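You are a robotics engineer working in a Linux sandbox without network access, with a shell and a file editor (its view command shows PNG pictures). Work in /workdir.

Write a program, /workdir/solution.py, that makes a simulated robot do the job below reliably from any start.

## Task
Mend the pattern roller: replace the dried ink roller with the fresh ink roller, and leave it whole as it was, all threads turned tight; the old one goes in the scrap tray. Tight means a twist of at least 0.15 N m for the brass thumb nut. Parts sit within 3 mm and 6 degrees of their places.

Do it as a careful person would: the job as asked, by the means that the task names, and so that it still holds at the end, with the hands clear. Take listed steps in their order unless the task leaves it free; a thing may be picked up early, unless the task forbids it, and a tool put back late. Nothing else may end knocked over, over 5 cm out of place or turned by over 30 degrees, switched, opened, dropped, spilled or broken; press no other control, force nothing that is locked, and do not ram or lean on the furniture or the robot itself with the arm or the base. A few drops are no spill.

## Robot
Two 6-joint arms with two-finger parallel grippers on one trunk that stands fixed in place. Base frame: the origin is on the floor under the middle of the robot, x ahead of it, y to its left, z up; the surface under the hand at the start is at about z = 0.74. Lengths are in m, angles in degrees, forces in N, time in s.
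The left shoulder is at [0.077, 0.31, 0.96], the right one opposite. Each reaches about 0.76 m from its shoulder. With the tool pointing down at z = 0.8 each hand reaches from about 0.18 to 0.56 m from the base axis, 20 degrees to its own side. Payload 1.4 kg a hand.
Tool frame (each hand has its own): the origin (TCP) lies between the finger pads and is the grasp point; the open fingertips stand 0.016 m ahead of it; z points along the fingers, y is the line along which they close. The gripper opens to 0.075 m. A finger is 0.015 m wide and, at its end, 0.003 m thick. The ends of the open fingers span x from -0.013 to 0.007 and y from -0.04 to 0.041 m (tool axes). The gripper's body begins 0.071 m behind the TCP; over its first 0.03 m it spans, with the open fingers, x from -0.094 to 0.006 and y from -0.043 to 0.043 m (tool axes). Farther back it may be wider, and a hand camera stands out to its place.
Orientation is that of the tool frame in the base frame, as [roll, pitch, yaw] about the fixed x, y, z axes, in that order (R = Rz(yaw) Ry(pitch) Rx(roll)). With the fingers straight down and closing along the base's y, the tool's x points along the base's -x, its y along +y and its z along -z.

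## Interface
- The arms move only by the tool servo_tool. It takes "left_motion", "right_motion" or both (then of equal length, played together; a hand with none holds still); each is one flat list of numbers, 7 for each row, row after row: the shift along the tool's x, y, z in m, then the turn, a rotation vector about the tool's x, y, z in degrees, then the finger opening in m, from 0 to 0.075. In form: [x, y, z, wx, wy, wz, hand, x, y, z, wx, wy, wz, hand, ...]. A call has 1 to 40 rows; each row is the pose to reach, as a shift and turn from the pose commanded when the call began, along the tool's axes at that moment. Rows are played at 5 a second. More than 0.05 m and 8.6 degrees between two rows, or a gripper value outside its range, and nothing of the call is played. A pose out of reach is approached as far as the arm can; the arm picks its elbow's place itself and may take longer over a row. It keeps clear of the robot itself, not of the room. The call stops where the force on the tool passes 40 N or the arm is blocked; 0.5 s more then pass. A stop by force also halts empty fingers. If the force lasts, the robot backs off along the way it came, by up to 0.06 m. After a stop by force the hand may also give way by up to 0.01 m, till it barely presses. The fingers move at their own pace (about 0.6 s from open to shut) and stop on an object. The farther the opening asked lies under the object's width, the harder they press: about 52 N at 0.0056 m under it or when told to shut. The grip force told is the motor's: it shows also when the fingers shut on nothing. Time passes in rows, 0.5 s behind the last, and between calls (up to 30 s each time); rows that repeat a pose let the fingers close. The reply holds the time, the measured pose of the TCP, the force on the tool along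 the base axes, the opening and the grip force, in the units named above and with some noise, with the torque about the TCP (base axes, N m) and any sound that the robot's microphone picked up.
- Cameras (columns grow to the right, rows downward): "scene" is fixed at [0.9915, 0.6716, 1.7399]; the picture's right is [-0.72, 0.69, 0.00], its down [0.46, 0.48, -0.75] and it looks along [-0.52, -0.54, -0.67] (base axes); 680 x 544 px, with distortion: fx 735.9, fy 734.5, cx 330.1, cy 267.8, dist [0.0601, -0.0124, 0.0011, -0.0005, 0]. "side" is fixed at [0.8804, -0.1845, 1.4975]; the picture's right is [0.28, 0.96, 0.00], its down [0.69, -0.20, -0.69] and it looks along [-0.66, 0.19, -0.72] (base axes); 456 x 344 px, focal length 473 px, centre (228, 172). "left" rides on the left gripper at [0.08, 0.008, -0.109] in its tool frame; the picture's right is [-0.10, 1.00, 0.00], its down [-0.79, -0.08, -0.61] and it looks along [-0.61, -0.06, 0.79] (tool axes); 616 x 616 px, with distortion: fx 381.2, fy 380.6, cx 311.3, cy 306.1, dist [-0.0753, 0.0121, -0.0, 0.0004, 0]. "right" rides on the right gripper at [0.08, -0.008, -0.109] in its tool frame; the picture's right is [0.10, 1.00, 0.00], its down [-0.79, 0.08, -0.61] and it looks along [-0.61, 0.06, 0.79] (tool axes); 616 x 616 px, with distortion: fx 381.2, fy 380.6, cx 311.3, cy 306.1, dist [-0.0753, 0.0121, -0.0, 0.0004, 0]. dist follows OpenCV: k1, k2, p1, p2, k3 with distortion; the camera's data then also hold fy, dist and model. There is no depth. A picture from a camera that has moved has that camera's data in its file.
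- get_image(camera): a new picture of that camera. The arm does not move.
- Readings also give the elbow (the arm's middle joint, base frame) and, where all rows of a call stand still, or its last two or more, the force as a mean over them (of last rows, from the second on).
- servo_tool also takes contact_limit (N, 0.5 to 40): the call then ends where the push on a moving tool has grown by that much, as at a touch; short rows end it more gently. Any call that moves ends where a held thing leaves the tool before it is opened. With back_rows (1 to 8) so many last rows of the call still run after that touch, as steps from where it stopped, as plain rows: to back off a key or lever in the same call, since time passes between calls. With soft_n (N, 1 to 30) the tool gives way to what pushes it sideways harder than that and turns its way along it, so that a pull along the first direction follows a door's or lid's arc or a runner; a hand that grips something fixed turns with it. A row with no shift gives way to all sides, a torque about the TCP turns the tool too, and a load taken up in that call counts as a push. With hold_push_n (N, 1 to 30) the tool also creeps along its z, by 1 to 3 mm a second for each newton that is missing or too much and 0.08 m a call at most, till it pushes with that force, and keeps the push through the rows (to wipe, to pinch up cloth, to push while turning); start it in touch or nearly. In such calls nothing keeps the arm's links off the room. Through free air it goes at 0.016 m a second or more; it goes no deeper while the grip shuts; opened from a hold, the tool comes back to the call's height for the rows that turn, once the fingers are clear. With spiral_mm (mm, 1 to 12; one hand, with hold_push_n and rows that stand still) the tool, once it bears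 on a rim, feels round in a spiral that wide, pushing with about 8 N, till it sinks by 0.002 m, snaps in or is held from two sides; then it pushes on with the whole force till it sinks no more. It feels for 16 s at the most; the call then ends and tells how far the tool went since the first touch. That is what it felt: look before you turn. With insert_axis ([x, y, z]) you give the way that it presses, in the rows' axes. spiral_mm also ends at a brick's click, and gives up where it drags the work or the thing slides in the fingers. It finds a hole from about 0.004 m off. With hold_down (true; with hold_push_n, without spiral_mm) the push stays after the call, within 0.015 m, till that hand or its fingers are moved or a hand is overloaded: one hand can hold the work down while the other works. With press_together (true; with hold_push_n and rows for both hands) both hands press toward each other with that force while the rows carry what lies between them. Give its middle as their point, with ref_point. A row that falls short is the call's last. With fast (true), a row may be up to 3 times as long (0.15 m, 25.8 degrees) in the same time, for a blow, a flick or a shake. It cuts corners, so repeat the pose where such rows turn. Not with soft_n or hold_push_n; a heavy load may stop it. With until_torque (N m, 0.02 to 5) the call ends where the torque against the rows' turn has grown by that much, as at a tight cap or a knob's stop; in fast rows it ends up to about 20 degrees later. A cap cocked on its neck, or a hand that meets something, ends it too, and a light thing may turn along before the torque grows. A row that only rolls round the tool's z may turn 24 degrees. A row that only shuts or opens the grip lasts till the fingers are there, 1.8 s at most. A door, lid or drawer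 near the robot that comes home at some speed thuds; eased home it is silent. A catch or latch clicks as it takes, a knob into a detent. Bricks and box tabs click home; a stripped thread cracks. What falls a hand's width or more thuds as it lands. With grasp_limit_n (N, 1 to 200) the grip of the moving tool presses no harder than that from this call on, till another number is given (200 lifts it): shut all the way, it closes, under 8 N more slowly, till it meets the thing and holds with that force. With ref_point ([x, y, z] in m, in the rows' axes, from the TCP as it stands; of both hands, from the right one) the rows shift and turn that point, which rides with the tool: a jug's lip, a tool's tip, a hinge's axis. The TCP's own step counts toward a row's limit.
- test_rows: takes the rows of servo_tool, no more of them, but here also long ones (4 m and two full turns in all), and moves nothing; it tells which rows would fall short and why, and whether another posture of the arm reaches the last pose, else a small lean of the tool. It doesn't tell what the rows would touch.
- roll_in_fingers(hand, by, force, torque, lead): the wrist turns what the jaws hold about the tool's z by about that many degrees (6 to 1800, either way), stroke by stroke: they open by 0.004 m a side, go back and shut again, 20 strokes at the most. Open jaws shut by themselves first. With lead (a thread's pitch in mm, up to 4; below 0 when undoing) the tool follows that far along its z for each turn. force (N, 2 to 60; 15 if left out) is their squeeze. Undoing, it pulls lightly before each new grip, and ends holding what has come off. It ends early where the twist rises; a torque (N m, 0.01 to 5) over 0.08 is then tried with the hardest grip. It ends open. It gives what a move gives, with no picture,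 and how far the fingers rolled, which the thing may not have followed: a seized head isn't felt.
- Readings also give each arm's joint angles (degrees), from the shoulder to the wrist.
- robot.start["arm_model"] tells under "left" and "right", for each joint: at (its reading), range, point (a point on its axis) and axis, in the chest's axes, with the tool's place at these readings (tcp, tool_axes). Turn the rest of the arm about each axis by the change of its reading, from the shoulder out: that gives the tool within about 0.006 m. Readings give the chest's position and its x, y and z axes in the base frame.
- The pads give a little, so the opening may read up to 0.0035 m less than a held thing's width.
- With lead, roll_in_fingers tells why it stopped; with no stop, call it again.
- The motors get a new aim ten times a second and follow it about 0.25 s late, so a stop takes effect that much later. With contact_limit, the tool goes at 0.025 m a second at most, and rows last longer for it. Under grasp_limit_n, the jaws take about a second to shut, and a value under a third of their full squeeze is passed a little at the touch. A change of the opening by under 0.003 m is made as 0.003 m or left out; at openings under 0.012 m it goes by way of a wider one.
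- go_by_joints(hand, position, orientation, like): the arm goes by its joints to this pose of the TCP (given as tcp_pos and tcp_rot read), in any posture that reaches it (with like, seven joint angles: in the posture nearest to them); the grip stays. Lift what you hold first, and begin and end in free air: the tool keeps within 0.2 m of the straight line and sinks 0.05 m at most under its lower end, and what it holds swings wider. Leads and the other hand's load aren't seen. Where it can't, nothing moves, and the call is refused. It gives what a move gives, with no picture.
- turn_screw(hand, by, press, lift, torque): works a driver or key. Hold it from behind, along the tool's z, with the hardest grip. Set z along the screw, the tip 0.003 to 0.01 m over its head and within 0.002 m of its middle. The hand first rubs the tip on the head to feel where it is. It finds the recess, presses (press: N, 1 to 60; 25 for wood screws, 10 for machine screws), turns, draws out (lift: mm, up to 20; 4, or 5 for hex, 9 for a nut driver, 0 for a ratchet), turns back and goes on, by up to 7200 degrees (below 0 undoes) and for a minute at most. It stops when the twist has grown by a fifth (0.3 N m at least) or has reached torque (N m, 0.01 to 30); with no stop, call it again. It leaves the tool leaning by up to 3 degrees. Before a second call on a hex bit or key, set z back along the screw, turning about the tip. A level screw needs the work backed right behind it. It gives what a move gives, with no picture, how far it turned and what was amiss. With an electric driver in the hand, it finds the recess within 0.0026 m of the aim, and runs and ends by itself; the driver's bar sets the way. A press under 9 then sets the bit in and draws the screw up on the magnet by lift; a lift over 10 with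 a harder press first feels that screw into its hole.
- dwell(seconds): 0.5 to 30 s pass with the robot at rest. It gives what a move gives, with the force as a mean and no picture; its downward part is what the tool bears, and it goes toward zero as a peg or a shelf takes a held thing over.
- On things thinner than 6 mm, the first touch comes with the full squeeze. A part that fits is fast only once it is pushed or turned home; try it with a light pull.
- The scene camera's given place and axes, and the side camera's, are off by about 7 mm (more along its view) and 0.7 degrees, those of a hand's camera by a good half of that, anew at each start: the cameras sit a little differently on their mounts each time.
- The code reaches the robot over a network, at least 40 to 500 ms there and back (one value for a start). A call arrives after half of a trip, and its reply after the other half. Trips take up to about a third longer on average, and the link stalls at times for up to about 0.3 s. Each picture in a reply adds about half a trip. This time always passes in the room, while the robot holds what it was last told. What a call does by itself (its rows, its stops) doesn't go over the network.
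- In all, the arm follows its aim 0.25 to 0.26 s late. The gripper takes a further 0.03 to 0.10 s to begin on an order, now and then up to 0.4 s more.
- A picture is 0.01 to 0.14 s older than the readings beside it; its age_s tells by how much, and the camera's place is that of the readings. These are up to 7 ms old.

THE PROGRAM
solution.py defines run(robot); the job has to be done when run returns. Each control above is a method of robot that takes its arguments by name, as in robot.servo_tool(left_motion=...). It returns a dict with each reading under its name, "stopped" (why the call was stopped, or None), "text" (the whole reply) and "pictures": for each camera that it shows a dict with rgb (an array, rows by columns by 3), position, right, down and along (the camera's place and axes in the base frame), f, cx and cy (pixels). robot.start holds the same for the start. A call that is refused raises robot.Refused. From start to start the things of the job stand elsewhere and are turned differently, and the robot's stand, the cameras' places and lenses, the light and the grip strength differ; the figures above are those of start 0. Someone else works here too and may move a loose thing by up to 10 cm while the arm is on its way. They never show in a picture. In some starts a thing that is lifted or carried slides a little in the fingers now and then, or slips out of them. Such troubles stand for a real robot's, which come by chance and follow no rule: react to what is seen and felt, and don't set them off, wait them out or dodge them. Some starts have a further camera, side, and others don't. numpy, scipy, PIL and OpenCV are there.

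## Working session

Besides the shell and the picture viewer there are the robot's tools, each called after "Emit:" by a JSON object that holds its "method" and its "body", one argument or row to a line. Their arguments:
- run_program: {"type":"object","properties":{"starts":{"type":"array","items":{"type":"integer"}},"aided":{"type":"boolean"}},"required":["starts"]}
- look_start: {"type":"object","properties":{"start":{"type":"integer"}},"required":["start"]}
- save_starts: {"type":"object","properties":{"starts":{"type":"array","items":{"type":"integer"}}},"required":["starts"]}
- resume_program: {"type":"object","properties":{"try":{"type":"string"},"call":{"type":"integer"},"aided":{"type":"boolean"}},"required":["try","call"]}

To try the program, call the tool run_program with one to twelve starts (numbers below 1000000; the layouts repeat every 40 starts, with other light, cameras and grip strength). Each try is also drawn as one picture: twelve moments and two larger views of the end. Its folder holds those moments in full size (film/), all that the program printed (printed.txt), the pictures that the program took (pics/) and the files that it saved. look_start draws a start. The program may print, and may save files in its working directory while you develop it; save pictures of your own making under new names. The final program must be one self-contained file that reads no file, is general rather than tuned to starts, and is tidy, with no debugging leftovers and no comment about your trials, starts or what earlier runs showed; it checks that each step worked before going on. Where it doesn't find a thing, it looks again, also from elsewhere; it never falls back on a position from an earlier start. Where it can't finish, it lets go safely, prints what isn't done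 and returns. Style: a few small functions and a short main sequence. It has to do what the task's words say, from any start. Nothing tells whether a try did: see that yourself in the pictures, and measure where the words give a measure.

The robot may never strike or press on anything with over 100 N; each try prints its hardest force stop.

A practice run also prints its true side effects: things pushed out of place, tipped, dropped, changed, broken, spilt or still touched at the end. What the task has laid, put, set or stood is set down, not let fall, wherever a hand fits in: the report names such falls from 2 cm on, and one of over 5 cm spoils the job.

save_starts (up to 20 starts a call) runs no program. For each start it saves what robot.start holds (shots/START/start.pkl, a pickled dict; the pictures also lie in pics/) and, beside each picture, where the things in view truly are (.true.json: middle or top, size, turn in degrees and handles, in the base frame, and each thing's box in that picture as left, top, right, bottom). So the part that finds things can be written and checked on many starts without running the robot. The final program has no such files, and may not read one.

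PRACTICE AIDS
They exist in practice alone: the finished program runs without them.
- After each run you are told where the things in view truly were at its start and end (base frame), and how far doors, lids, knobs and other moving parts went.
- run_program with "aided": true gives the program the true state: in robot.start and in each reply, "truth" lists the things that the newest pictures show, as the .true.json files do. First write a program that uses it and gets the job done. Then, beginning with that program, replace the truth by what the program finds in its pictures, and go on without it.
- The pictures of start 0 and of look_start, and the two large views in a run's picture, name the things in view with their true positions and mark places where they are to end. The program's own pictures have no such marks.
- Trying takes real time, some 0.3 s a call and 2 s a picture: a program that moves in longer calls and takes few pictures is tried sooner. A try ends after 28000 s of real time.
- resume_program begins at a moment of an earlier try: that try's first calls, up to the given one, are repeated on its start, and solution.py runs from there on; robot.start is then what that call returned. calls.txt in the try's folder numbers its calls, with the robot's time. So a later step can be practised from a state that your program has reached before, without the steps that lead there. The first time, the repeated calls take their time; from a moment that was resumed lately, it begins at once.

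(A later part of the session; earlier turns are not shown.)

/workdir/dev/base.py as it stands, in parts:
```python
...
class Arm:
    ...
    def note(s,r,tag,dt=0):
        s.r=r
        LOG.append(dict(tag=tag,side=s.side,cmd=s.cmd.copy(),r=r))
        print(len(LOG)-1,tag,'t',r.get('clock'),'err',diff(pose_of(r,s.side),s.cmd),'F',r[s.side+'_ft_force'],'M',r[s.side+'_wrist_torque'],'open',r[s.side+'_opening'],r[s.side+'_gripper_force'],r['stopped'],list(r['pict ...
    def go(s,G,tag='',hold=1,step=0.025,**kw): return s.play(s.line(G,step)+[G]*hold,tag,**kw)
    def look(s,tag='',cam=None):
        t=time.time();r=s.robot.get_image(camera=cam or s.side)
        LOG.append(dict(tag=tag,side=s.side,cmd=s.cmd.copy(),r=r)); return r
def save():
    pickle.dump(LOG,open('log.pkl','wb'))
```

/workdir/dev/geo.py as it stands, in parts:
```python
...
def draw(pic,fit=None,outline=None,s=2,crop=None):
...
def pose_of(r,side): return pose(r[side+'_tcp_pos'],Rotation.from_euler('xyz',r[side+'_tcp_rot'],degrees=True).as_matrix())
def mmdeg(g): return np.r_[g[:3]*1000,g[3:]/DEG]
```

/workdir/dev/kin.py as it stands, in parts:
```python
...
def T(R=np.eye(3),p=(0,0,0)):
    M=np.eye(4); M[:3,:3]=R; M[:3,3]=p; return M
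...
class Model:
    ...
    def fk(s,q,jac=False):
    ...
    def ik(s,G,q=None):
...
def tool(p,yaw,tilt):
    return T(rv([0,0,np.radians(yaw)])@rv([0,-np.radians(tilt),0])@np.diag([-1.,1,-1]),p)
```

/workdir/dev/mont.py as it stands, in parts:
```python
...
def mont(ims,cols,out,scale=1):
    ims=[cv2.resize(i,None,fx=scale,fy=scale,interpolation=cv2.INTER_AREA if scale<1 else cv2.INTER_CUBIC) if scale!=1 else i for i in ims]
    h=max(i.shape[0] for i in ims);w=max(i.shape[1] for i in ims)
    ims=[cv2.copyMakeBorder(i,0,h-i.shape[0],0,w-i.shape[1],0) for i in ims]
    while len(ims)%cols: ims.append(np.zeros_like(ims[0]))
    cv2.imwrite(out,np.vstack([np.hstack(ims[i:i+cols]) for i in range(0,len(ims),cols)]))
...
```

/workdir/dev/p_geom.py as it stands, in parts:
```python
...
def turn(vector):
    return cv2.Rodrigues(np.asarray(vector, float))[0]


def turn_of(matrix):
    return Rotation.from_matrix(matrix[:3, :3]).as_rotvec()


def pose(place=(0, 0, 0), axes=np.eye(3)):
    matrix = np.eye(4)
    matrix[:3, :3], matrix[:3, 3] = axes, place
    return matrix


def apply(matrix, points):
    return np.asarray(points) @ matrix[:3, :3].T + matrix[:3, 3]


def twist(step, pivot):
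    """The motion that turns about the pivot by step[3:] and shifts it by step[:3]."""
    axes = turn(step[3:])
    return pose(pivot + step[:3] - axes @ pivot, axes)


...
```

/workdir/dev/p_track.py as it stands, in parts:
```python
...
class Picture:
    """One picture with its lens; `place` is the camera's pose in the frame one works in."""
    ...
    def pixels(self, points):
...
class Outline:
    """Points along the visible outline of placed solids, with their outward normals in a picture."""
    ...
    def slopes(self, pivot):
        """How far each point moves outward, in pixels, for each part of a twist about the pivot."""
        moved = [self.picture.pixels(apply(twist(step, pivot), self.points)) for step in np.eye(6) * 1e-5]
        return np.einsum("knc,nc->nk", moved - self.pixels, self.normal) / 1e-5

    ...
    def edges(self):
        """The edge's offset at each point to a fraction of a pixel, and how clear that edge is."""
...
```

View /workdir/v/m.png

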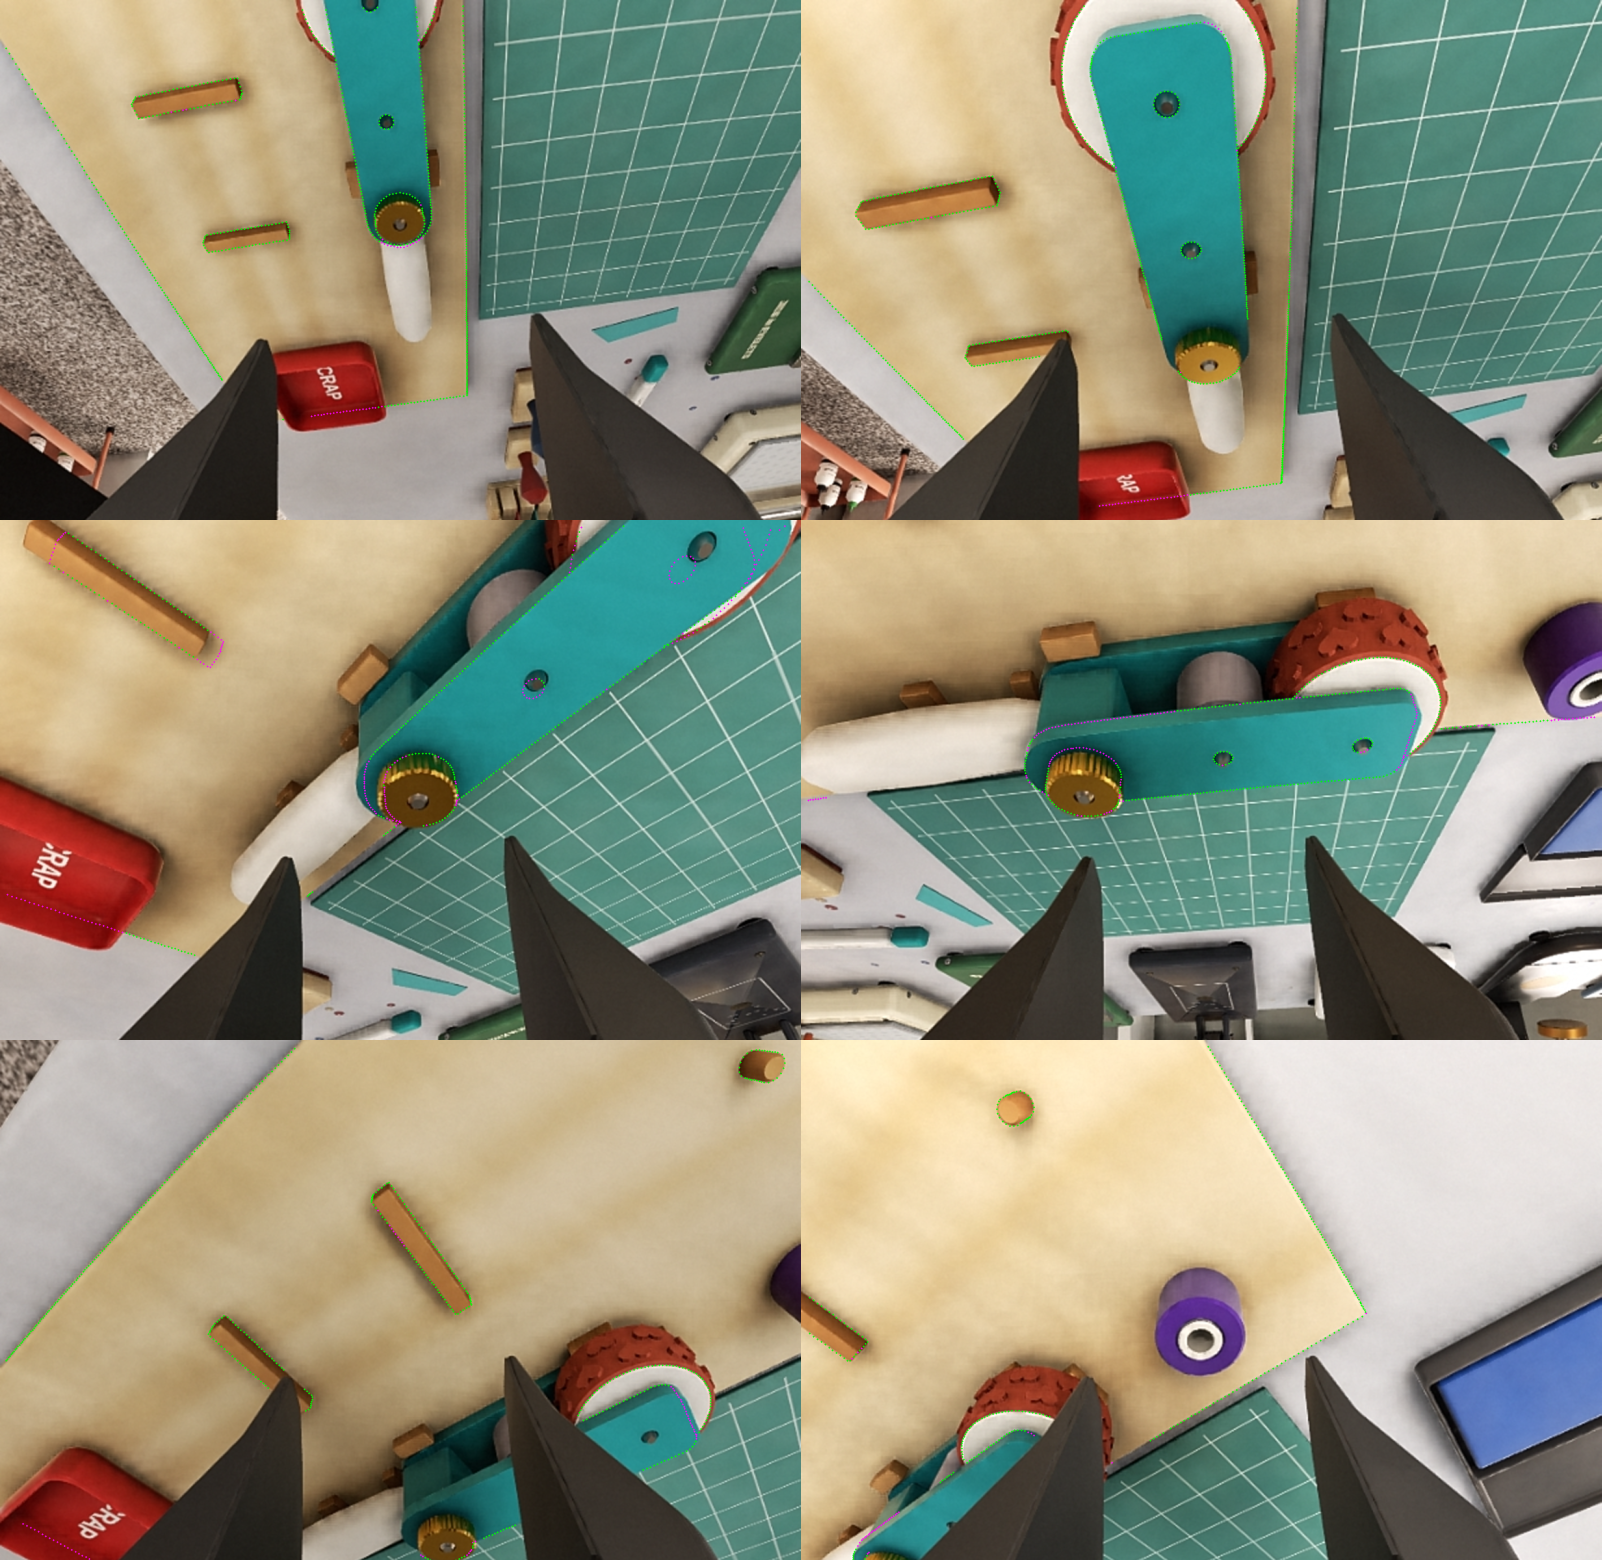

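```bash
cd /workdir; cat > dev/t3.py <<'E'
from ba import *
for side in('left','right'):
    X=[]
    for s in range(40):
        d=pickle.load(open(f'shots/{s}/start.pkl','rb')); p=Picture(d['pictures'][side]); x=inv(pose_of(d,side))@p.place
        X.append(np.r_[x[:3,3]*1000,turn_of(x)/DEG,p.focus,p.centre,p.dist[:2]*100])
    print(side,np.mean(X,0),np.std(X,0))
L=pickle.load(open('runs/004_start0/log.pkl','rb'))
pic=Picture([e for e in L if e['r']['pictures']][0]['r']['pictures']['left'])
pic.place=pose([.08,.008,-.109],turn(np.array([-28.36,-31.34,91.72])*DEG))
from scipy.optimize import least_squares
obs={'tip':[((202.5,261.5),-1,75.1),((412.5,241.5),1,75.1),((261,255),-1,30.3),((351,247),1,30.3)],
'v1':[((212.5,282.5),-1,75.1),((408,261),1,75.1),((268,277),-1,30.3),((347,268),1,30.3)],
'v0':[((213,440),-1,75.1),((428,415),1,75.1),((273,432),-1,30.3),((366,424),1,30.3)],
'v4':[((161.5,311),-1,75.1),((450,287.5),1,75.1),((232.5,302.5),-1,30.3),((381,291.5),1,30.3)],
'v5':[((44,422.5),-1,75.1),((565,370),1,75.1),((131,417.5),-1,30.3),((467.5,379),1,30.3)]}
for k,o in obs.items():
    r=least_squares(lambda x:np.concatenate([pic.pixels(np.array([x[0],s*(w/2+x[1])+x[3],x[2]])*MM)-u for u,s,w in o]),[0,0,0,0]); print(k,r.x,r.fun)
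E
python3 dev/t3.py
```

```text
left [  80.32    7.79 -109.34  -28.43  -31.38   91.76  381.2   380.6   311.3   306.1    -7.53    1.21] [1.18 1.56 0.26 0.07 0.07 0.06 0.   0.   0.   0.   0.   0.  ]
right [  80.22   -7.82 -109.73  -30.56  -27.73   81.09  381.2   380.6   311.3   306.1    -7.53    1.21] [0.42 0.53 0.18 0.06 0.07 0.05 0.   0.   0.   0.   0.   0.  ]
tip [11.05  1.5  14.07 -0.9 ] [-0.1  -1.25  0.08  0.87 -0.01  0.01  0.02  0.34]
v1 [ 2.53 -0.06 13.07 -0.92] [-0.98 -2.38 -0.49  3.12  0.61 -1.68  0.8   0.85]
v0 [-38.09   1.74 -27.92  -0.78] [-0.07 -6.53  0.64  6.22 -0.28 -1.34 -0.11  1.39]
v4 [  9.66   8.28 -13.16  -1.21] [ 1.86 -1.76  1.77 -0.64 -1.8   1.45 -1.75  0.92]
v5 [ 11.71  23.77 -54.21  -2.86] [  0.73 -11.05   1.78   9.96  -1.45  -9.44  -0.24   8.93]
```

```bash
cd /workdir; cat > dev/t4.py <<'E'
from ba import *
from kin import Model,J
d=pickle.load(open('shots/0/start.pkl','rb')); M=Model(d,'left')
L=pickle.load(open('runs/004_start0/log.pkl','rb'))
for i,e in enumerate(L):
    if e['r']['pictures']:
        r=L[i-1]['r']; F=M.fk(np.radians(r['left_joint angles'])[J]); Tt=pose_of(r,'left'); C=Picture(e['r']['pictures']['left']).place
        print(e['tag'],'tcp-fk',mmdeg(gap(Tt,F)),'cam in fk',(inv(F)@C)[:3,3]*1000,'in tcp',(inv(Tt)@C)[:3,3]*1000)
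for s in range(0,40,3):
    d=pickle.load(open(f'shots/{s}/start.pkl','rb')); p=Picture(d['pictures']['left']); x=inv(pose_of(d,'left'))@p.place
    print(s,x[:3,3]*1000,d['left_joint angles'])
E
python3 dev/t4.py
```

```text
high tcp-fk [-0.04  0.46  0.1   0.   -0.04  0.01] cam in fk [  79.14    8.83 -109.49] in tcp [  78.72    8.96 -109.26]
mid tcp-fk [-0.03  0.67 -0.61 -0.    0.    0.01] cam in fk [  79.54    9.1  -108.74] in tcp [  78.72    9.15 -109.15]
low tcp-fk [ 0.47  0.5   0.33 -0.06 -0.    0.08] cam in fk [  79.64    8.99 -109.35] in tcp [  79.11    8.67 -108.97]
g30 tcp-fk [ 0.18  0.43  0.41  0.02 -0.04  0.05] cam in fk [  79.43    9.11 -109.38] in tcp [  79.17    9.09 -108.83]
g0 tcp-fk [ 0.1  -0.11  0.11 -0.06 -0.07  0.  ] cam in fk [  79.01    9.08 -109.36] in tcp [  79.04    9.09 -109.35]
nut tcp-fk [ 0.08  0.18 -0.06  0.02 -0.04  0.04] cam in fk [  79.25    9.1  -109.18] in tcp [  79.1     9.15 -109.16]
nut40 tcp-fk [ 0.2   0.44  0.09  0.04 -0.02  0.04] cam in fk [  78.75    8.13 -109.41] in tcp [  78.66    7.8  -109.27]
front tcp-fk [-0.15  0.13  0.01 -0.01  0.03 -0.03] cam in fk [  79.15    6.97 -108.9 ] in tcp [  79.08    6.76 -108.79]
rests tcp-fk [-0.3   0.27 -0.36  0.11  0.07 -0.08] cam in fk [  79.02    7.44 -108.88] in tcp [  78.86    7.36 -109.06]
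fresh tcp-fk [-0.04 -0.08  0.29 -0.02 -0.02  0.02] cam in fk [  78.59    7.35 -109.55] in tcp [  78.54    7.46 -109.3 ]
0 [  78.96    6.97 -109.31] [-31.2, 4.8, 0.0, 100.9, 74.1, 90.4, -30.9]
3 [  78.15    7.55 -109.19] [26.6, 8.0, 0.0, 97.2, 74.5, 89.5, 26.3]
6 [  81.55    8.4  -109.55] [25.9, 7.8, 0.0, 85.1, 87.0, 89.7, 25.6]
9 [  81.48    6.82 -109.24] [10.4, 5.5, 0.0, 99.9, 74.1, 89.6, 10.2]
12 [  78.88    9.1  -109.65] [32.7, 18.7, 0.0, 83.8, 77.1, 90.0, 32.4]
15 [  80.48    9.37 -109.51] [14.8, 11.4, 0.0, 93.1, 75.2, 90.1, 14.5]
18 [  79.77    6.27 -108.01] [26.7, 8.1, 0.0, 97.0, 74.7, 90.2, 26.4]
21 [  79.15    5.73 -109.59] [32.8, 18.9, 0.0, 83.5, 77.3, 89.6, 32.5]
24 [  80.23    5.63 -109.21] [28.3, 11.1, 0.0, 88.9, 79.9, 89.5, 28.0]
27 [  79.39    9.51 -109.37] [18.0, 16.0, 0.0, 87.4, 76.4, 90.4, 17.7]
30 [  79.16    5.6  -109.24] [13.2, 18.6, 0.0, 84.0, 77.1, 89.9, 12.8]
33 [  81.46    5.84 -109.5 ] [29.4, 12.7, 0.0, 91.5, 75.6, 90.0, 29.1]
36 [  79.84    6.43 -109.36] [27.9, 10.2, 0.0, 94.5, 75.1, 89.6, 27.6]
39 [  81.73    6.27 -109.36] [31.0, 15.6, 0.0, 87.9, 76.5, 89.5, 30.6]
```

```bash
cd /workdir && sed -i 's/^        print(len(LOG)-1,tag/        if VERBOSE: print(len(LOG)-1,tag/; s/^LOG=\[\]/LOG=[];VERBOSE=False/' dev/base.py && cat > dev/e2.py <<'E'
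def run(robot):
    th={t['name']:t for t in robot.start['truth']} if isinstance(robot.start['truth'],list) else {t['name']:t for t in robot.start['truth']['things']}
    c=np.array(th['side plate']['centre'])+[0,0.002,-0.018]; pickle.dump((c,robot.start['arm_model']),open('c.pkl','wb'))
    A={s:Arm(robot,s) for s in('left','right')}
    park={s:tool([0.27,k*0.33,0.97],0,0) for s,k in(('left',1),('right',-1))}
    try:
      for s in A: A[s].go(park[s],step=0.04)
      for s,k in(('left',1),('right',-1)):
        a=A[s]
        def g(p,yaw,tilt,tag):
            for t in range(tilt,46,5):
                G=tool(p,yaw,t); q,e=a.m.ik(G)
                if e<1e-4 and q[2]>np.radians(35): break
            else: return
            a.go(G,tag,hold=6); a.look(tag)
        g([0.27,k*0.33,0.85],0,0,'fing')
        for w in (0.05,0.035,0.024,0.014):
            a.grip=w; g([0.27,k*0.33,0.85],0,0,'fing')
        a.grip=0.075
        g(c+[-0.08,k*0.06,0.15],-k*35,10,'over')
        g(c+[-0.04,0,0.12],-k*45,10,'over2')
        g(c+[0,0,0.09],-k*90,15,'mid')
        g(c+[0,0,0.055],-k*90,15,'low')
        g(c+[0,-0.044,0.06],-k*90,15,'nut')
        g(c+[0,-0.044,0.06],-k*40,15,'nut40')
        g(c+[0,0.02,0.07],0,15,'front')
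        g(c+[-0.09,-0.03,0.07],-k*90,10,'rests')
        g(c+[-0.03,0.12,0.08],-k*40,10,'fresh')
        a.go(tool(c+[-0.1,k*0.1,0.16],0,0)); a.go(park[s],step=0.04)
    finally: save()
E
cat dev/kin.py dev/base.py dev/e2.py > solution.py
```

```text
(no output)
```

Emit:
{"method": "run_program", "body": {
  "starts": [1,3,10,24],
  "aided": true
}}

```text
start 1: the program ran to its end; ended at 98 s after 62 calls; force stops 0; side effects: none; picture: runs/005_start1/film.png
truly, at the start (base frame, m): stamp wheel middle [0.52, 0.095, 0.77], turned -90.0 degrees; fresh ink roller middle [0.461, 0.198, 0.762], turned -56.0 degrees; side plate middle [0.52, 0.049, 0.788], turned -90.0 degrees; brass thumb nut middle [0.52, 0.007, 0.796], turned -90.0 degrees; dried ink roller middle [0.52, 0.051, 0.77], turned -90.0 degrees; roller scrap top [0.445, -0.165, 0.753], turned -90.0 degrees; scrap tray middle [0.445, -0.165, 0.761], turned -90.0 degrees; pattern roller board middle [0.46, 0.0, 0.75], turned -90.0 degrees; roller frame middle [0.52, 0.003, 0.775], turned -90.0 degrees; word stamp middle [0.62, -0.23, 0.777], turned -90.0 degrees
truly, at the end (base frame, m): stamp wheel middle [0.52, 0.095, 0.77], turned -90.0 degrees; fresh ink roller middle [0.461, 0.198, 0.762], turned -56.0 degrees; side plate middle [0.52, 0.049, 0.788], turned -90.0 degrees; brass thumb nut middle [0.52, 0.007, 0.796], turned -90.0 degrees; dried ink roller middle [0.52, 0.051, 0.77], turned -90.0 degrees; roller scrap top [0.445, -0.165, 0.753], turned -90.0 degrees; scrap tray middle [0.445, -0.165, 0.761], turned -90.0 degrees; chipboard tag middle [0.594, -0.47, 0.8], turned -90.0 degrees; word stamp middle [0.62, -0.33, 0.777], turned -90.0 degrees; chipboard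 tag middle [0.616, -0.47, 0.8], turned -90.0 degrees; word stamp middle [0.62, -0.23, 0.777], turned -90.0 degrees; chipboard tag middle [0.638, -0.47, 0.8], turned -90.0 degrees; tag rack middle [0.63, -0.47, 0.759], turned -90.0 degrees; pattern roller board middle [0.46, 0.0, 0.75], turned -90.0 degrees; ink pad middle [0.67, 0.28, 0.748], turned -90.0 degrees; ink pad middle [0.67, 0.42, 0.748], turned -90.0 degrees
truly, parts that move: tag punch lever turns from 0 (shut) to 26 (open) degrees: -0 at the start, -0 to -0 on the way, -0 at the end

start 3: the program ran to its end; ended at 113 s after 62 calls; force stops 0; side effects: none; picture: runs/005_start3/film.png
truly, at the start (base frame, m): stamp wheel middle [0.37, 0.095, 0.77], turned -90.0 degrees; fresh ink roller middle [0.253, 0.196, 0.762], turned 151.0 degrees; side plate middle [0.37, 0.049, 0.788], turned -90.0 degrees; brass thumb nut middle [0.37, 0.007, 0.796], turned -90.0 degrees; dried ink roller middle [0.37, 0.051, 0.77], turned -90.0 degrees; roller scrap top [0.295, -0.165, 0.753], turned -90.0 degrees; pattern roller board middle [0.31, 0.0, 0.75], turned -90.0 degrees; roller frame middle [0.37, 0.003, 0.775], turned -90.0 degrees; scrap tray middle [0.295, -0.165, 0.761], turned -90.0 degrees; ink pad middle [0.52, 0.28, 0.748], turned -90.0 degrees; word stamp middle [0.47, -0.23, 0.777], turned -90.0 degrees; craft mat middle [0.52, 0.02, 0.741], turned -90.0 degrees; card offcut middle [0.55, -0.165, 0.741], turned -168.0 degrees; ink pad middle [0.52, 0.42, 0.748], turned -90.0 degrees; word stamp middle [0.47, -0.33, 0.777], turned -90.0 degrees
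truly, at the end (base frame, m): stamp wheel middle [0.37, 0.095, 0.77], turned -90.0 degrees; fresh ink roller middle [0.253, 0.196, 0.762], turned 151.0 degrees; side plate middle [0.37, 0.049, 0.788], turned -90.0 degrees; brass thumb nut middle [0.37, 0.007, 0.796], turned -90.0 degrees; dried ink roller middle [0.37, 0.051, 0.77], turned -90.0 degrees; roller scrap top [0.295, -0.165, 0.753], turned -90.0 degrees; scrap tray middle [0.295, -0.165, 0.761], turned -90.0 degrees; chipboard tag middle [0.445, -0.47, 0.8], turned -90.0 degrees; word stamp middle [0.47, -0.33, 0.777], turned -90.0 degrees; chipboard tag middle [0.467, -0.47, 0.8], turned -90.0 degrees; word stamp middle [0.47, -0.23, 0.777], turned -90.0 degrees; chipboard tag middle [0.489, -0.47, 0.8], turned -90.0 degrees; ink pad middle [0.52, 0.28, 0.748], turned -90.0 degrees; tag rack middle [0.48, -0.47, 0.759], turned -90.0 degrees; chipboard tag middle [0.515, -0.47, 0.8], turned -90.0 degrees; ink pad middle [0.52, 0.42, 0.748], turned -90.0 degrees
truly, parts that move: tag punch lever turns from 0 (shut) to 26 (open) degrees: -0 at the start, -0 to -0 on the way, -0 at the end

start 10: the program ran to its end; ended at 103 s after 62 calls; force stops 0; side effects: none; picture: runs/005_start10/film.png
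truly, at the start (base frame, m): stamp wheel middle [0.42, 0.045, 0.77], turned -90.0 degrees; fresh ink roller middle [0.294, 0.124, 0.762], turned 66.0 degrees; side plate middle [0.42, -0.001, 0.788], turned -90.0 degrees; brass thumb nut middle [0.42, -0.043, 0.796], turned -90.0 degrees; dried ink roller middle [0.42, 0.001, 0.77], turned -90.0 degrees; roller scrap top [0.345, -0.215, 0.753], turned -90.0 degrees; scrap tray middle [0.345, -0.215, 0.761], turned -90.0 degrees; word stamp middle [0.52, -0.28, 0.777], turned -90.0 degrees; roller frame middle [0.42, -0.047, 0.775], turned -90.0 degrees; pattern roller board middle [0.36, -0.05, 0.75], turned -90.0 degrees; word stamp middle [0.52, -0.38, 0.777], turned -90.0 degrees; card offcut middle [0.6, -0.215, 0.741], turned -168.0 degrees; ink pad middle [0.57, 0.23, 0.748], turned -90.0 degrees; craft mat middle [0.57, -0.03, 0.741], turned -90.0 degrees; marker middle [0.625, -0.33, 0.747], turned -96.0 degrees; chipboard tag middle [0.516, -0.52, 0.8], turned -90.0 degrees
truly, at the end (base frame, m): stamp wheel middle [0.42, 0.045, 0.77], turned -90.0 degrees; fresh ink roller middle [0.294, 0.124, 0.762], turned 66.0 degrees; side plate middle [0.42, -0.001, 0.788], turned -90.0 degrees; brass thumb nut middle [0.42, -0.043, 0.796], turned -90.0 degrees; dried ink roller middle [0.42, 0.001, 0.77], turned -90.0 degrees; roller scrap top [0.345, -0.215, 0.753], turned -90.0 degrees; scrap tray middle [0.345, -0.215, 0.761], turned -90.0 degrees; word stamp middle [0.52, -0.38, 0.777], turned -90.0 degrees; word stamp middle [0.52, -0.28, 0.777], turned -90.0 degrees; chipboard tag middle [0.494, -0.52, 0.8], turned -90.0 degrees; chipboard tag middle [0.516, -0.52, 0.8], turned -90.0 degrees; chipboard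 tag middle [0.538, -0.52, 0.8], turned -90.0 degrees; pattern roller board middle [0.36, -0.05, 0.75], turned -90.0 degrees; ink pad middle [0.57, 0.23, 0.748], turned -90.0 degrees; tag rack middle [0.53, -0.52, 0.759], turned -90.0 degrees; roller frame middle [0.42, -0.047, 0.775], turned -90.0 degrees
truly, parts that move: tag punch lever turns from 0 (shut) to 26 (open) degrees: -0 at the start, -0 to -0 on the way, -0 at the end

start 24: the program ran to its end; ended at 110 s after 62 calls; force stops 0; side effects: none; picture: runs/005_start24/film.png
truly, at the start (base frame, m): stamp wheel middle [0.37, 0.095, 0.77], turned -90.0 degrees; fresh ink roller middle [0.223, 0.126, 0.762], turned 142.0 degrees; side plate middle [0.37, 0.049, 0.788], turned -90.0 degrees; brass thumb nut middle [0.37, 0.007, 0.796], turned -90.0 degrees; dried ink roller middle [0.37, 0.051, 0.77], turned -90.0 degrees; roller scrap top [0.295, -0.165, 0.753], turned -90.0 degrees; scrap tray middle [0.295, -0.165, 0.761], turned -90.0 degrees; pattern roller board middle [0.31, 0.0, 0.75], turned -90.0 degrees; roller frame middle [0.37, 0.003, 0.775], turned -90.0 degrees; word stamp middle [0.47, -0.23, 0.777], turned -90.0 degrees; ink pad middle [0.52, 0.28, 0.748], turned -90.0 degrees; craft mat middle [0.52, 0.02, 0.741], turned -90.0 degrees; card offcut middle [0.55, -0.165, 0.741], turned -168.0 degrees; word stamp middle [0.47, -0.33, 0.777], turned -90.0 degrees; ink pad middle [0.52, 0.42, 0.748], turned -90.0 degrees; marker middle [0.575, -0.28, 0.747], turned -96.0 degrees
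truly, at the end (base frame, m): stamp wheel middle [0.37, 0.095, 0.77], turned -90.0 degrees; fresh ink roller middle [0.223, 0.126, 0.762], turned 142.0 degrees; side plate middle [0.37, 0.049, 0.788], turned -90.0 degrees; brass thumb nut middle [0.37, 0.007, 0.796], turned -90.0 degrees; dried ink roller middle [0.37, 0.051, 0.77], turned -90.0 degrees; roller scrap top [0.295, -0.165, 0.753], turned -90.0 degrees; scrap tray middle [0.295, -0.165, 0.761], turned -90.0 degrees; chipboard tag middle [0.444, -0.47, 0.8], turned -90.0 degrees; word stamp middle [0.47, -0.33, 0.777], turned -90.0 degrees; chipboard tag middle [0.466, -0.47, 0.8], turned -90.0 degrees; word stamp middle [0.47, -0.23, 0.777], turned -90.0 degrees; chipboard tag middle [0.488, -0.47, 0.8], turned -90.0 degrees; ink pad middle [0.52, 0.28, 0.748], turned -90.0 degrees; tag rack middle [0.48, -0.47, 0.759], turned -90.0 degrees; chipboard tag middle [0.515, -0.47, 0.8], turned -90.0 degrees; ink pad middle [0.52, 0.42, 0.748], turned -90.0 degrees
truly, parts that move: tag punch lever turns from 0 (shut) to 26 (open) degrees: -0 at the start, -0 to -0 on the way, -0 at the end
```

```bash
cd /workdir; cat > dev/t5.py <<'E'
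from ba import *
out=[]
for run in ('005_start3',):
    L=pickle.load(open(f'runs/{run}/log.pkl','rb'))
    for i,e in enumerate(L):
        if e['r']['pictures'] and e['tag']=='fing' and L[i-1]['r'][e['side']+'_opening']>0.045:
            rgb=e['r']['pictures'][e['side']]['rgb']; m=(cv2.GaussianBlur(rgb,(0,0),.7).max(2)<110).astype(np.uint8); m[:225]=0; m[400:]=0
            im=cv2.resize(rgb[215:415,:,::-1],None,fx=2.5,fy=2.5,interpolation=cv2.INTER_CUBIC)
            for c in sorted(cv2.findContours(m,cv2.RETR_EXTERNAL,cv2.CHAIN_APPROX_NONE)[0],key=cv2.contourArea)[-2:]:
                a=cv2.approxPolyDP(c,1.0,True)[:,0]; print(e['side'],L[i-1]['r'][e['side']+'_opening'],a.tolist())
                for p in a: cv2.circle(im,(int(p[0]*2.5),int((p[1]-215)*2.5)),3,(0,0,255),-1)
            out.append(im)
mont(out[:1]+out[2:3],1,'v/m.png')
E
python3 dev/t5.py
```

```text
left 0.0751 [[201, 280], [195, 279], [171, 311], [167, 314], [165, 313], [165, 319], [163, 323], [102, 382], [41, 383], [41, 376], [36, 382], [33, 383], [36, 383], [37, 385], [32, 393], [39, 393], [41, 390], [49, 393], [58, 393], [65, 391], [67, 388], [71, 391], [76, 391], [78, 389], [87, 389], [91, 386], [93, 388], [89, 394], [83, 399], [208, 399], [208, 312], [207, 299]]
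left 0.0751 [[400, 264], [399, 291], [412, 391], [408, 393], [396, 393], [393, 390], [386, 391], [383, 394], [365, 395], [360, 399], [548, 399], [528, 379], [440, 306], [406, 262]]
left 0.05 [[366, 267], [367, 297], [378, 394], [368, 395], [361, 399], [493, 399], [488, 391], [485, 390], [400, 309], [375, 268], [371, 264]]
left 0.05 [[326, 399], [295, 396], [252, 396], [244, 398], [240, 397], [240, 340], [238, 297], [233, 278], [229, 276], [225, 278], [197, 323], [179, 341], [175, 343], [171, 351], [136, 387], [132, 382], [41, 384], [40, 382], [42, 376], [41, 372], [39, 372], [38, 370], [40, 367], [49, 366], [49, 361], [47, 364], [42, 362], [37, 366], [40, 379], [37, 382], [33, 383], [33, 385], [35, 385], [36, 387], [27, 397], [27, 399], [44, 399], [42, 397], [31, 398], [30, 396], [33, 394], [40, 394], [42, 392], [46, 394], [66, 393], [66, 391], [68, 390], [71, 393], [77, 395], [74, 396], [75, 399], [97, 399], [94, 395], [90, 397], [80, 397], [77, 395], [80, 392], [93, 393], [94, 389], [98, 392], [114, 391], [115, 389], [118, 391], [121, 387], [125, 390], [132, 387], [133, 388], [130, 393], [123, 399]]
right 0.0751 [[606, 374], [595, 373], [583, 369], [552, 368], [523, 365], [510, 365], [502, 374], [441, 315], [440, 311], [478, 235], [481, 226], [469, 225], [468, 230], [462, 240], [455, 261], [449, 271], [447, 280], [442, 288], [438, 300], [435, 303], [433, 303], [427, 296], [409, 270], [406, 269], [402, 271], [396, 292], [395, 379], [388, 381], [373, 379], [356, 379], [350, 386], [348, 394], [350, 398], [357, 399], [359, 396], [360, 384], [362, 382], [394, 384], [396, 386], [394, 388], [389, 388], [390, 391], [392, 389], [396, 393], [396, 399], [528, 399], [505, 376], [512, 367]]
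right 0.0751 [[206, 254], [203, 252], [198, 253], [173, 284], [161, 296], [100, 343], [96, 344], [90, 351], [65, 370], [51, 384], [48, 382], [48, 379], [45, 374], [42, 373], [40, 366], [36, 363], [35, 360], [29, 355], [26, 350], [17, 344], [11, 342], [4, 343], [0, 341], [1, 344], [14, 344], [16, 346], [17, 356], [0, 381], [0, 385], [2, 385], [8, 378], [13, 369], [20, 361], [19, 359], [21, 358], [23, 366], [25, 366], [29, 370], [29, 373], [28, 374], [25, 372], [23, 378], [10, 399], [13, 399], [22, 386], [26, 382], [34, 381], [36, 385], [28, 399], [33, 399], [35, 396], [39, 396], [40, 394], [42, 395], [41, 399], [191, 399], [196, 358], [202, 326], [207, 282]]
right 0.05 [[239, 256], [233, 255], [206, 294], [152, 342], [144, 348], [142, 348], [139, 353], [101, 389], [97, 399], [225, 398], [239, 284]]
right 0.05 [[593, 372], [584, 369], [507, 364], [490, 388], [483, 395], [432, 342], [426, 332], [431, 326], [454, 280], [454, 277], [472, 243], [479, 226], [467, 225], [462, 234], [460, 242], [456, 248], [454, 257], [449, 264], [448, 270], [442, 281], [433, 305], [422, 327], [418, 326], [402, 309], [378, 268], [371, 268], [366, 289], [364, 378], [352, 380], [346, 389], [346, 395], [351, 399], [357, 391], [357, 383], [359, 381], [363, 381], [365, 399], [487, 399], [486, 396], [509, 367]]
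```

View /workdir/v/m.png

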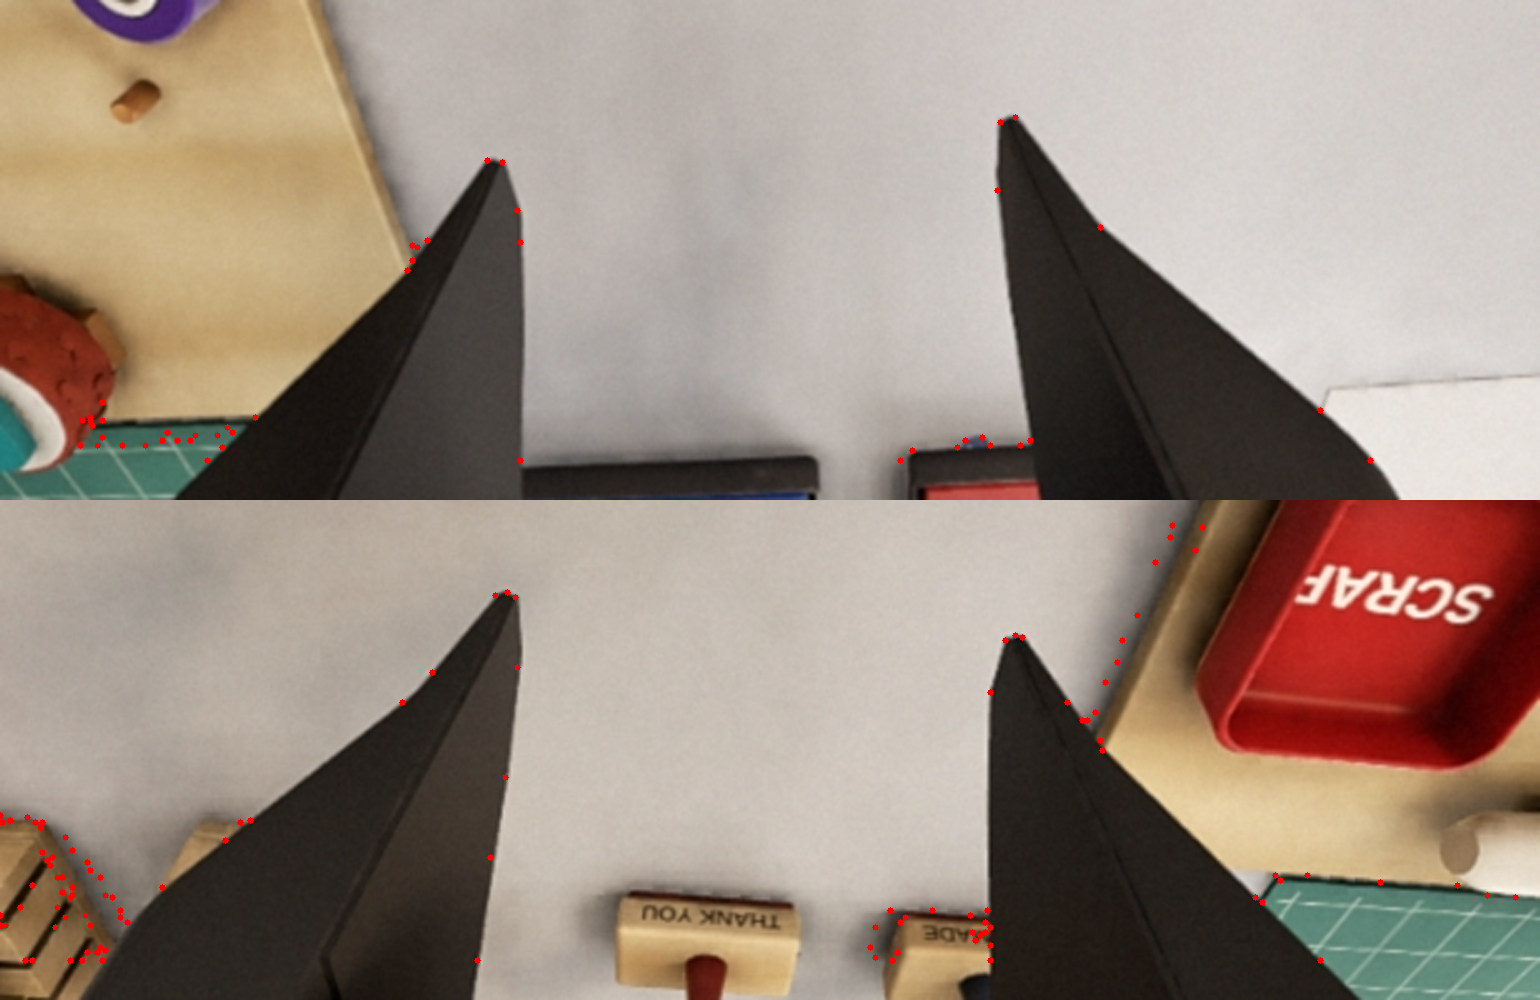

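```bash
cd /workdir; cat > dev/t6.py <<'E'
from ba import *
import glob,os
NOM={'left':pose([.080,.008,-.1094],turn(np.array([-28.43,-31.38,91.76])*DEG)),'right':pose([.080,-.008,-.1094],turn(np.array([-30.56,-27.73,81.09])*DEG))}
class Chain:
    def __init__(s,pts,rev): s.points=pts; s.paint=-np.ones(3)/3/.8; s.weight=1; n=np.arange(len(pts)); n=n[::-1] if rev else n; s.pairs=np.c_[n[:-1],n[1:]]
    def rim(s,*a): return s.pairs
    def hides(s,pl,e,p): return np.zeros(len(p),bool)
V=np.array([(-30,1.2,-18),(-14,.5,0),(-4,0,14),(6,0,16),(6,2.5,16),(6,8,-12),(7,22,-45)],float)
def chains(V,w): return [(Chain((V+[0,w*500,0])*[1,k,1]*MM,k<0 if SG else k>0),np.eye(4)) for k in(1,-1)]
groups={}
for s in range(40):
    d=pickle.load(open(f'shots/{s}/start.pkl','rb'))
    for side in NOM: groups[s,side]=[(d['pictures'][side],d[side+'_opening'])]
for run in glob.glob('runs/005_*')+['runs/004_start0']:
    s=int(run.split('start')[1]); L=pickle.load(open(run+'/log.pkl','rb'))
    for i,e in enumerate(L):
        if e['r']['pictures'] and e['tag'] in('fing','g30','over','rests'): groups[s,e['side']].append((e['r']['pictures'][e['side']],L[i-1]['r'][e['side']+'_opening']))
X={k:NOM[k[1]].copy() for k in groups}
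SG=True
pic=Picture(groups[0,'left'][0][0]); pic.place=X[0,'left']; o=Outline(pic,chains(V,.075))
if o.normal[o.pixels[:,1].argmin(),1]>0: SG=False
print('SG',SG)
groups={k:[(Picture(p),w) for p,w in v] for k,v in groups.items() if k[0]<30}
for k,v in groups.items():
    for p,w in v: p.rgb=p.rgb[:420]; p.log=p.log[:420].copy(); p.rgb=p.rgb.copy(); p.free=p.free[:420]
sp=np.array([.004]*3+[.4*DEG]*3); piv=np.array([.08,0,-.109])
for it in range(12):
    n=V.size; H=np.eye(n)/9;g=np.zeros(n); st=[]; keep={}
    for k,v in groups.items():
        A=np.diag(sp**-2.)*.1; mo=NOM[k[1]]@inv(X[k]); a=-A@np.r_[apply(mo,piv)-piv,turn_of(mo)]; B=np.zeros((6,n))
        for j,(pic,w) in enumerate(v):
            pic.place=X[k]
            if j==0 and it<3:
                f=Fit(pic,chains(V,w),piv,sp,30); X[k]=pic.place=inv(f.motion)@X[k]; mo=NOM[k[1]]@inv(X[k]); a=-A@np.r_[apply(mo,piv)-piv,turn_of(mo)]
            o=Outline(pic,chains(V,w),(),1.5); off,clear=o.edges(); Jp=o.slopes(piv); cut=5 if it<5 else 2.5 if it<8 else 1.2
            wt=clear*(1-(off/cut).clip(-1,1)**2)**2*.3
            Jm=np.zeros((len(off),n)); ia,ib,sh=o.source[:,0].astype(int),o.source[:,1].astype(int),o.source[:,2]; r=np.arange(len(off))
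            for c in range(3):
                s_=Jp[:,c]*MM*np.where((o.number==1)&(c==1),-1,1)
                np.add.at(Jm,(r,ia*3+c),s_*(1-sh)); np.add.at(Jm,(r,ib*3+c),s_*sh)
            A+=Jp.T@(Jp*wt[:,None]);B+=Jp.T@(Jm*wt[:,None]);a+=Jp.T@(wt*off);H+=Jm.T@(Jm*wt[:,None]);g+=Jm.T@(wt*off)
            st.append(((abs(off)<1).mean(),np.sqrt((wt*off**2).sum()/wt.sum())))
        H-=B.T@np.linalg.solve(A,B); g-=B.T@np.linalg.solve(A,a); keep[k]=A,B,a
    d=np.linalg.solve(H,g); V=V+d.reshape(-1,3)
    for k,(A,B,a) in keep.items(): X[k]=inv(twist(np.linalg.solve(A,a-B@d),piv))@X[k]
    print(it,np.mean(st,0),np.min(st,0)[0],abs(d).max())
print(V)
D=np.array([mmdeg(gap(X[k],NOM[k[1]])) for k in groups]); print(D.mean(0),D.std(0),abs(D).max(0))
pickle.dump((V,X),open('dev/fing.pkl','wb'))
out=[]
for pic,w in groups[3,'left'][1::2][:2]+groups[24,'right'][1::3][:1]:
    pic.place=X[3,'left'] if len(out)<2 else X[24,'right']; out.append(draw(pic,outline=Outline(pic,chains(V,w)),s=3)[660:1100,300:1600])
mont(out,1,'v/m.png')
E
python3 dev/t6.py
```

```text
SG False
0 [0.72 0.85] 0.34444444444444444 4.835598707428673
1 [0.93 0.39] 0.8018648018648019 1.3731614821318723
2 [0.95 0.31] 0.8084112149532711 1.9131013869956779
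3 [0.96 0.27] 0.8125 0.8721577934392466
4 [0.96 0.26] 0.8194444444444444 0.34148682006859743
5 [0.96 0.18] 0.8125 0.17871635978387185
6 [0.96 0.17] 0.8209302325581396 0.09086635771774372
7 [0.96 0.17] 0.8200934579439252 0.054010762262324784
8 [0.96 0.14] 0.8154205607476636 0.11176366884653322
9 [0.96 0.14] 0.8154205607476636 0.04314953667117665
10 [0.96 0.14] 0.8154205607476636 0.022500501322883403
11 [0.96 0.14] 0.8130841121495327 0.012205436250917077
[[-32.09   1.14 -16.14]
 [-17.22   0.13   0.37]
 [ -4.6    0.15  14.4 ]
 [  5.81   0.17  14.34]
 [  6.42   2.71  14.49]
 [  6.64   7.55 -13.21]
 [  6.76  20.94 -45.44]]
[ 0.02  0.22  0.   -0.08  0.   -0.12] [2.85 2.33 3.89 0.21 0.24 0.19] [ 7.05  4.88 10.24  0.52  0.58  0.5 ]
```

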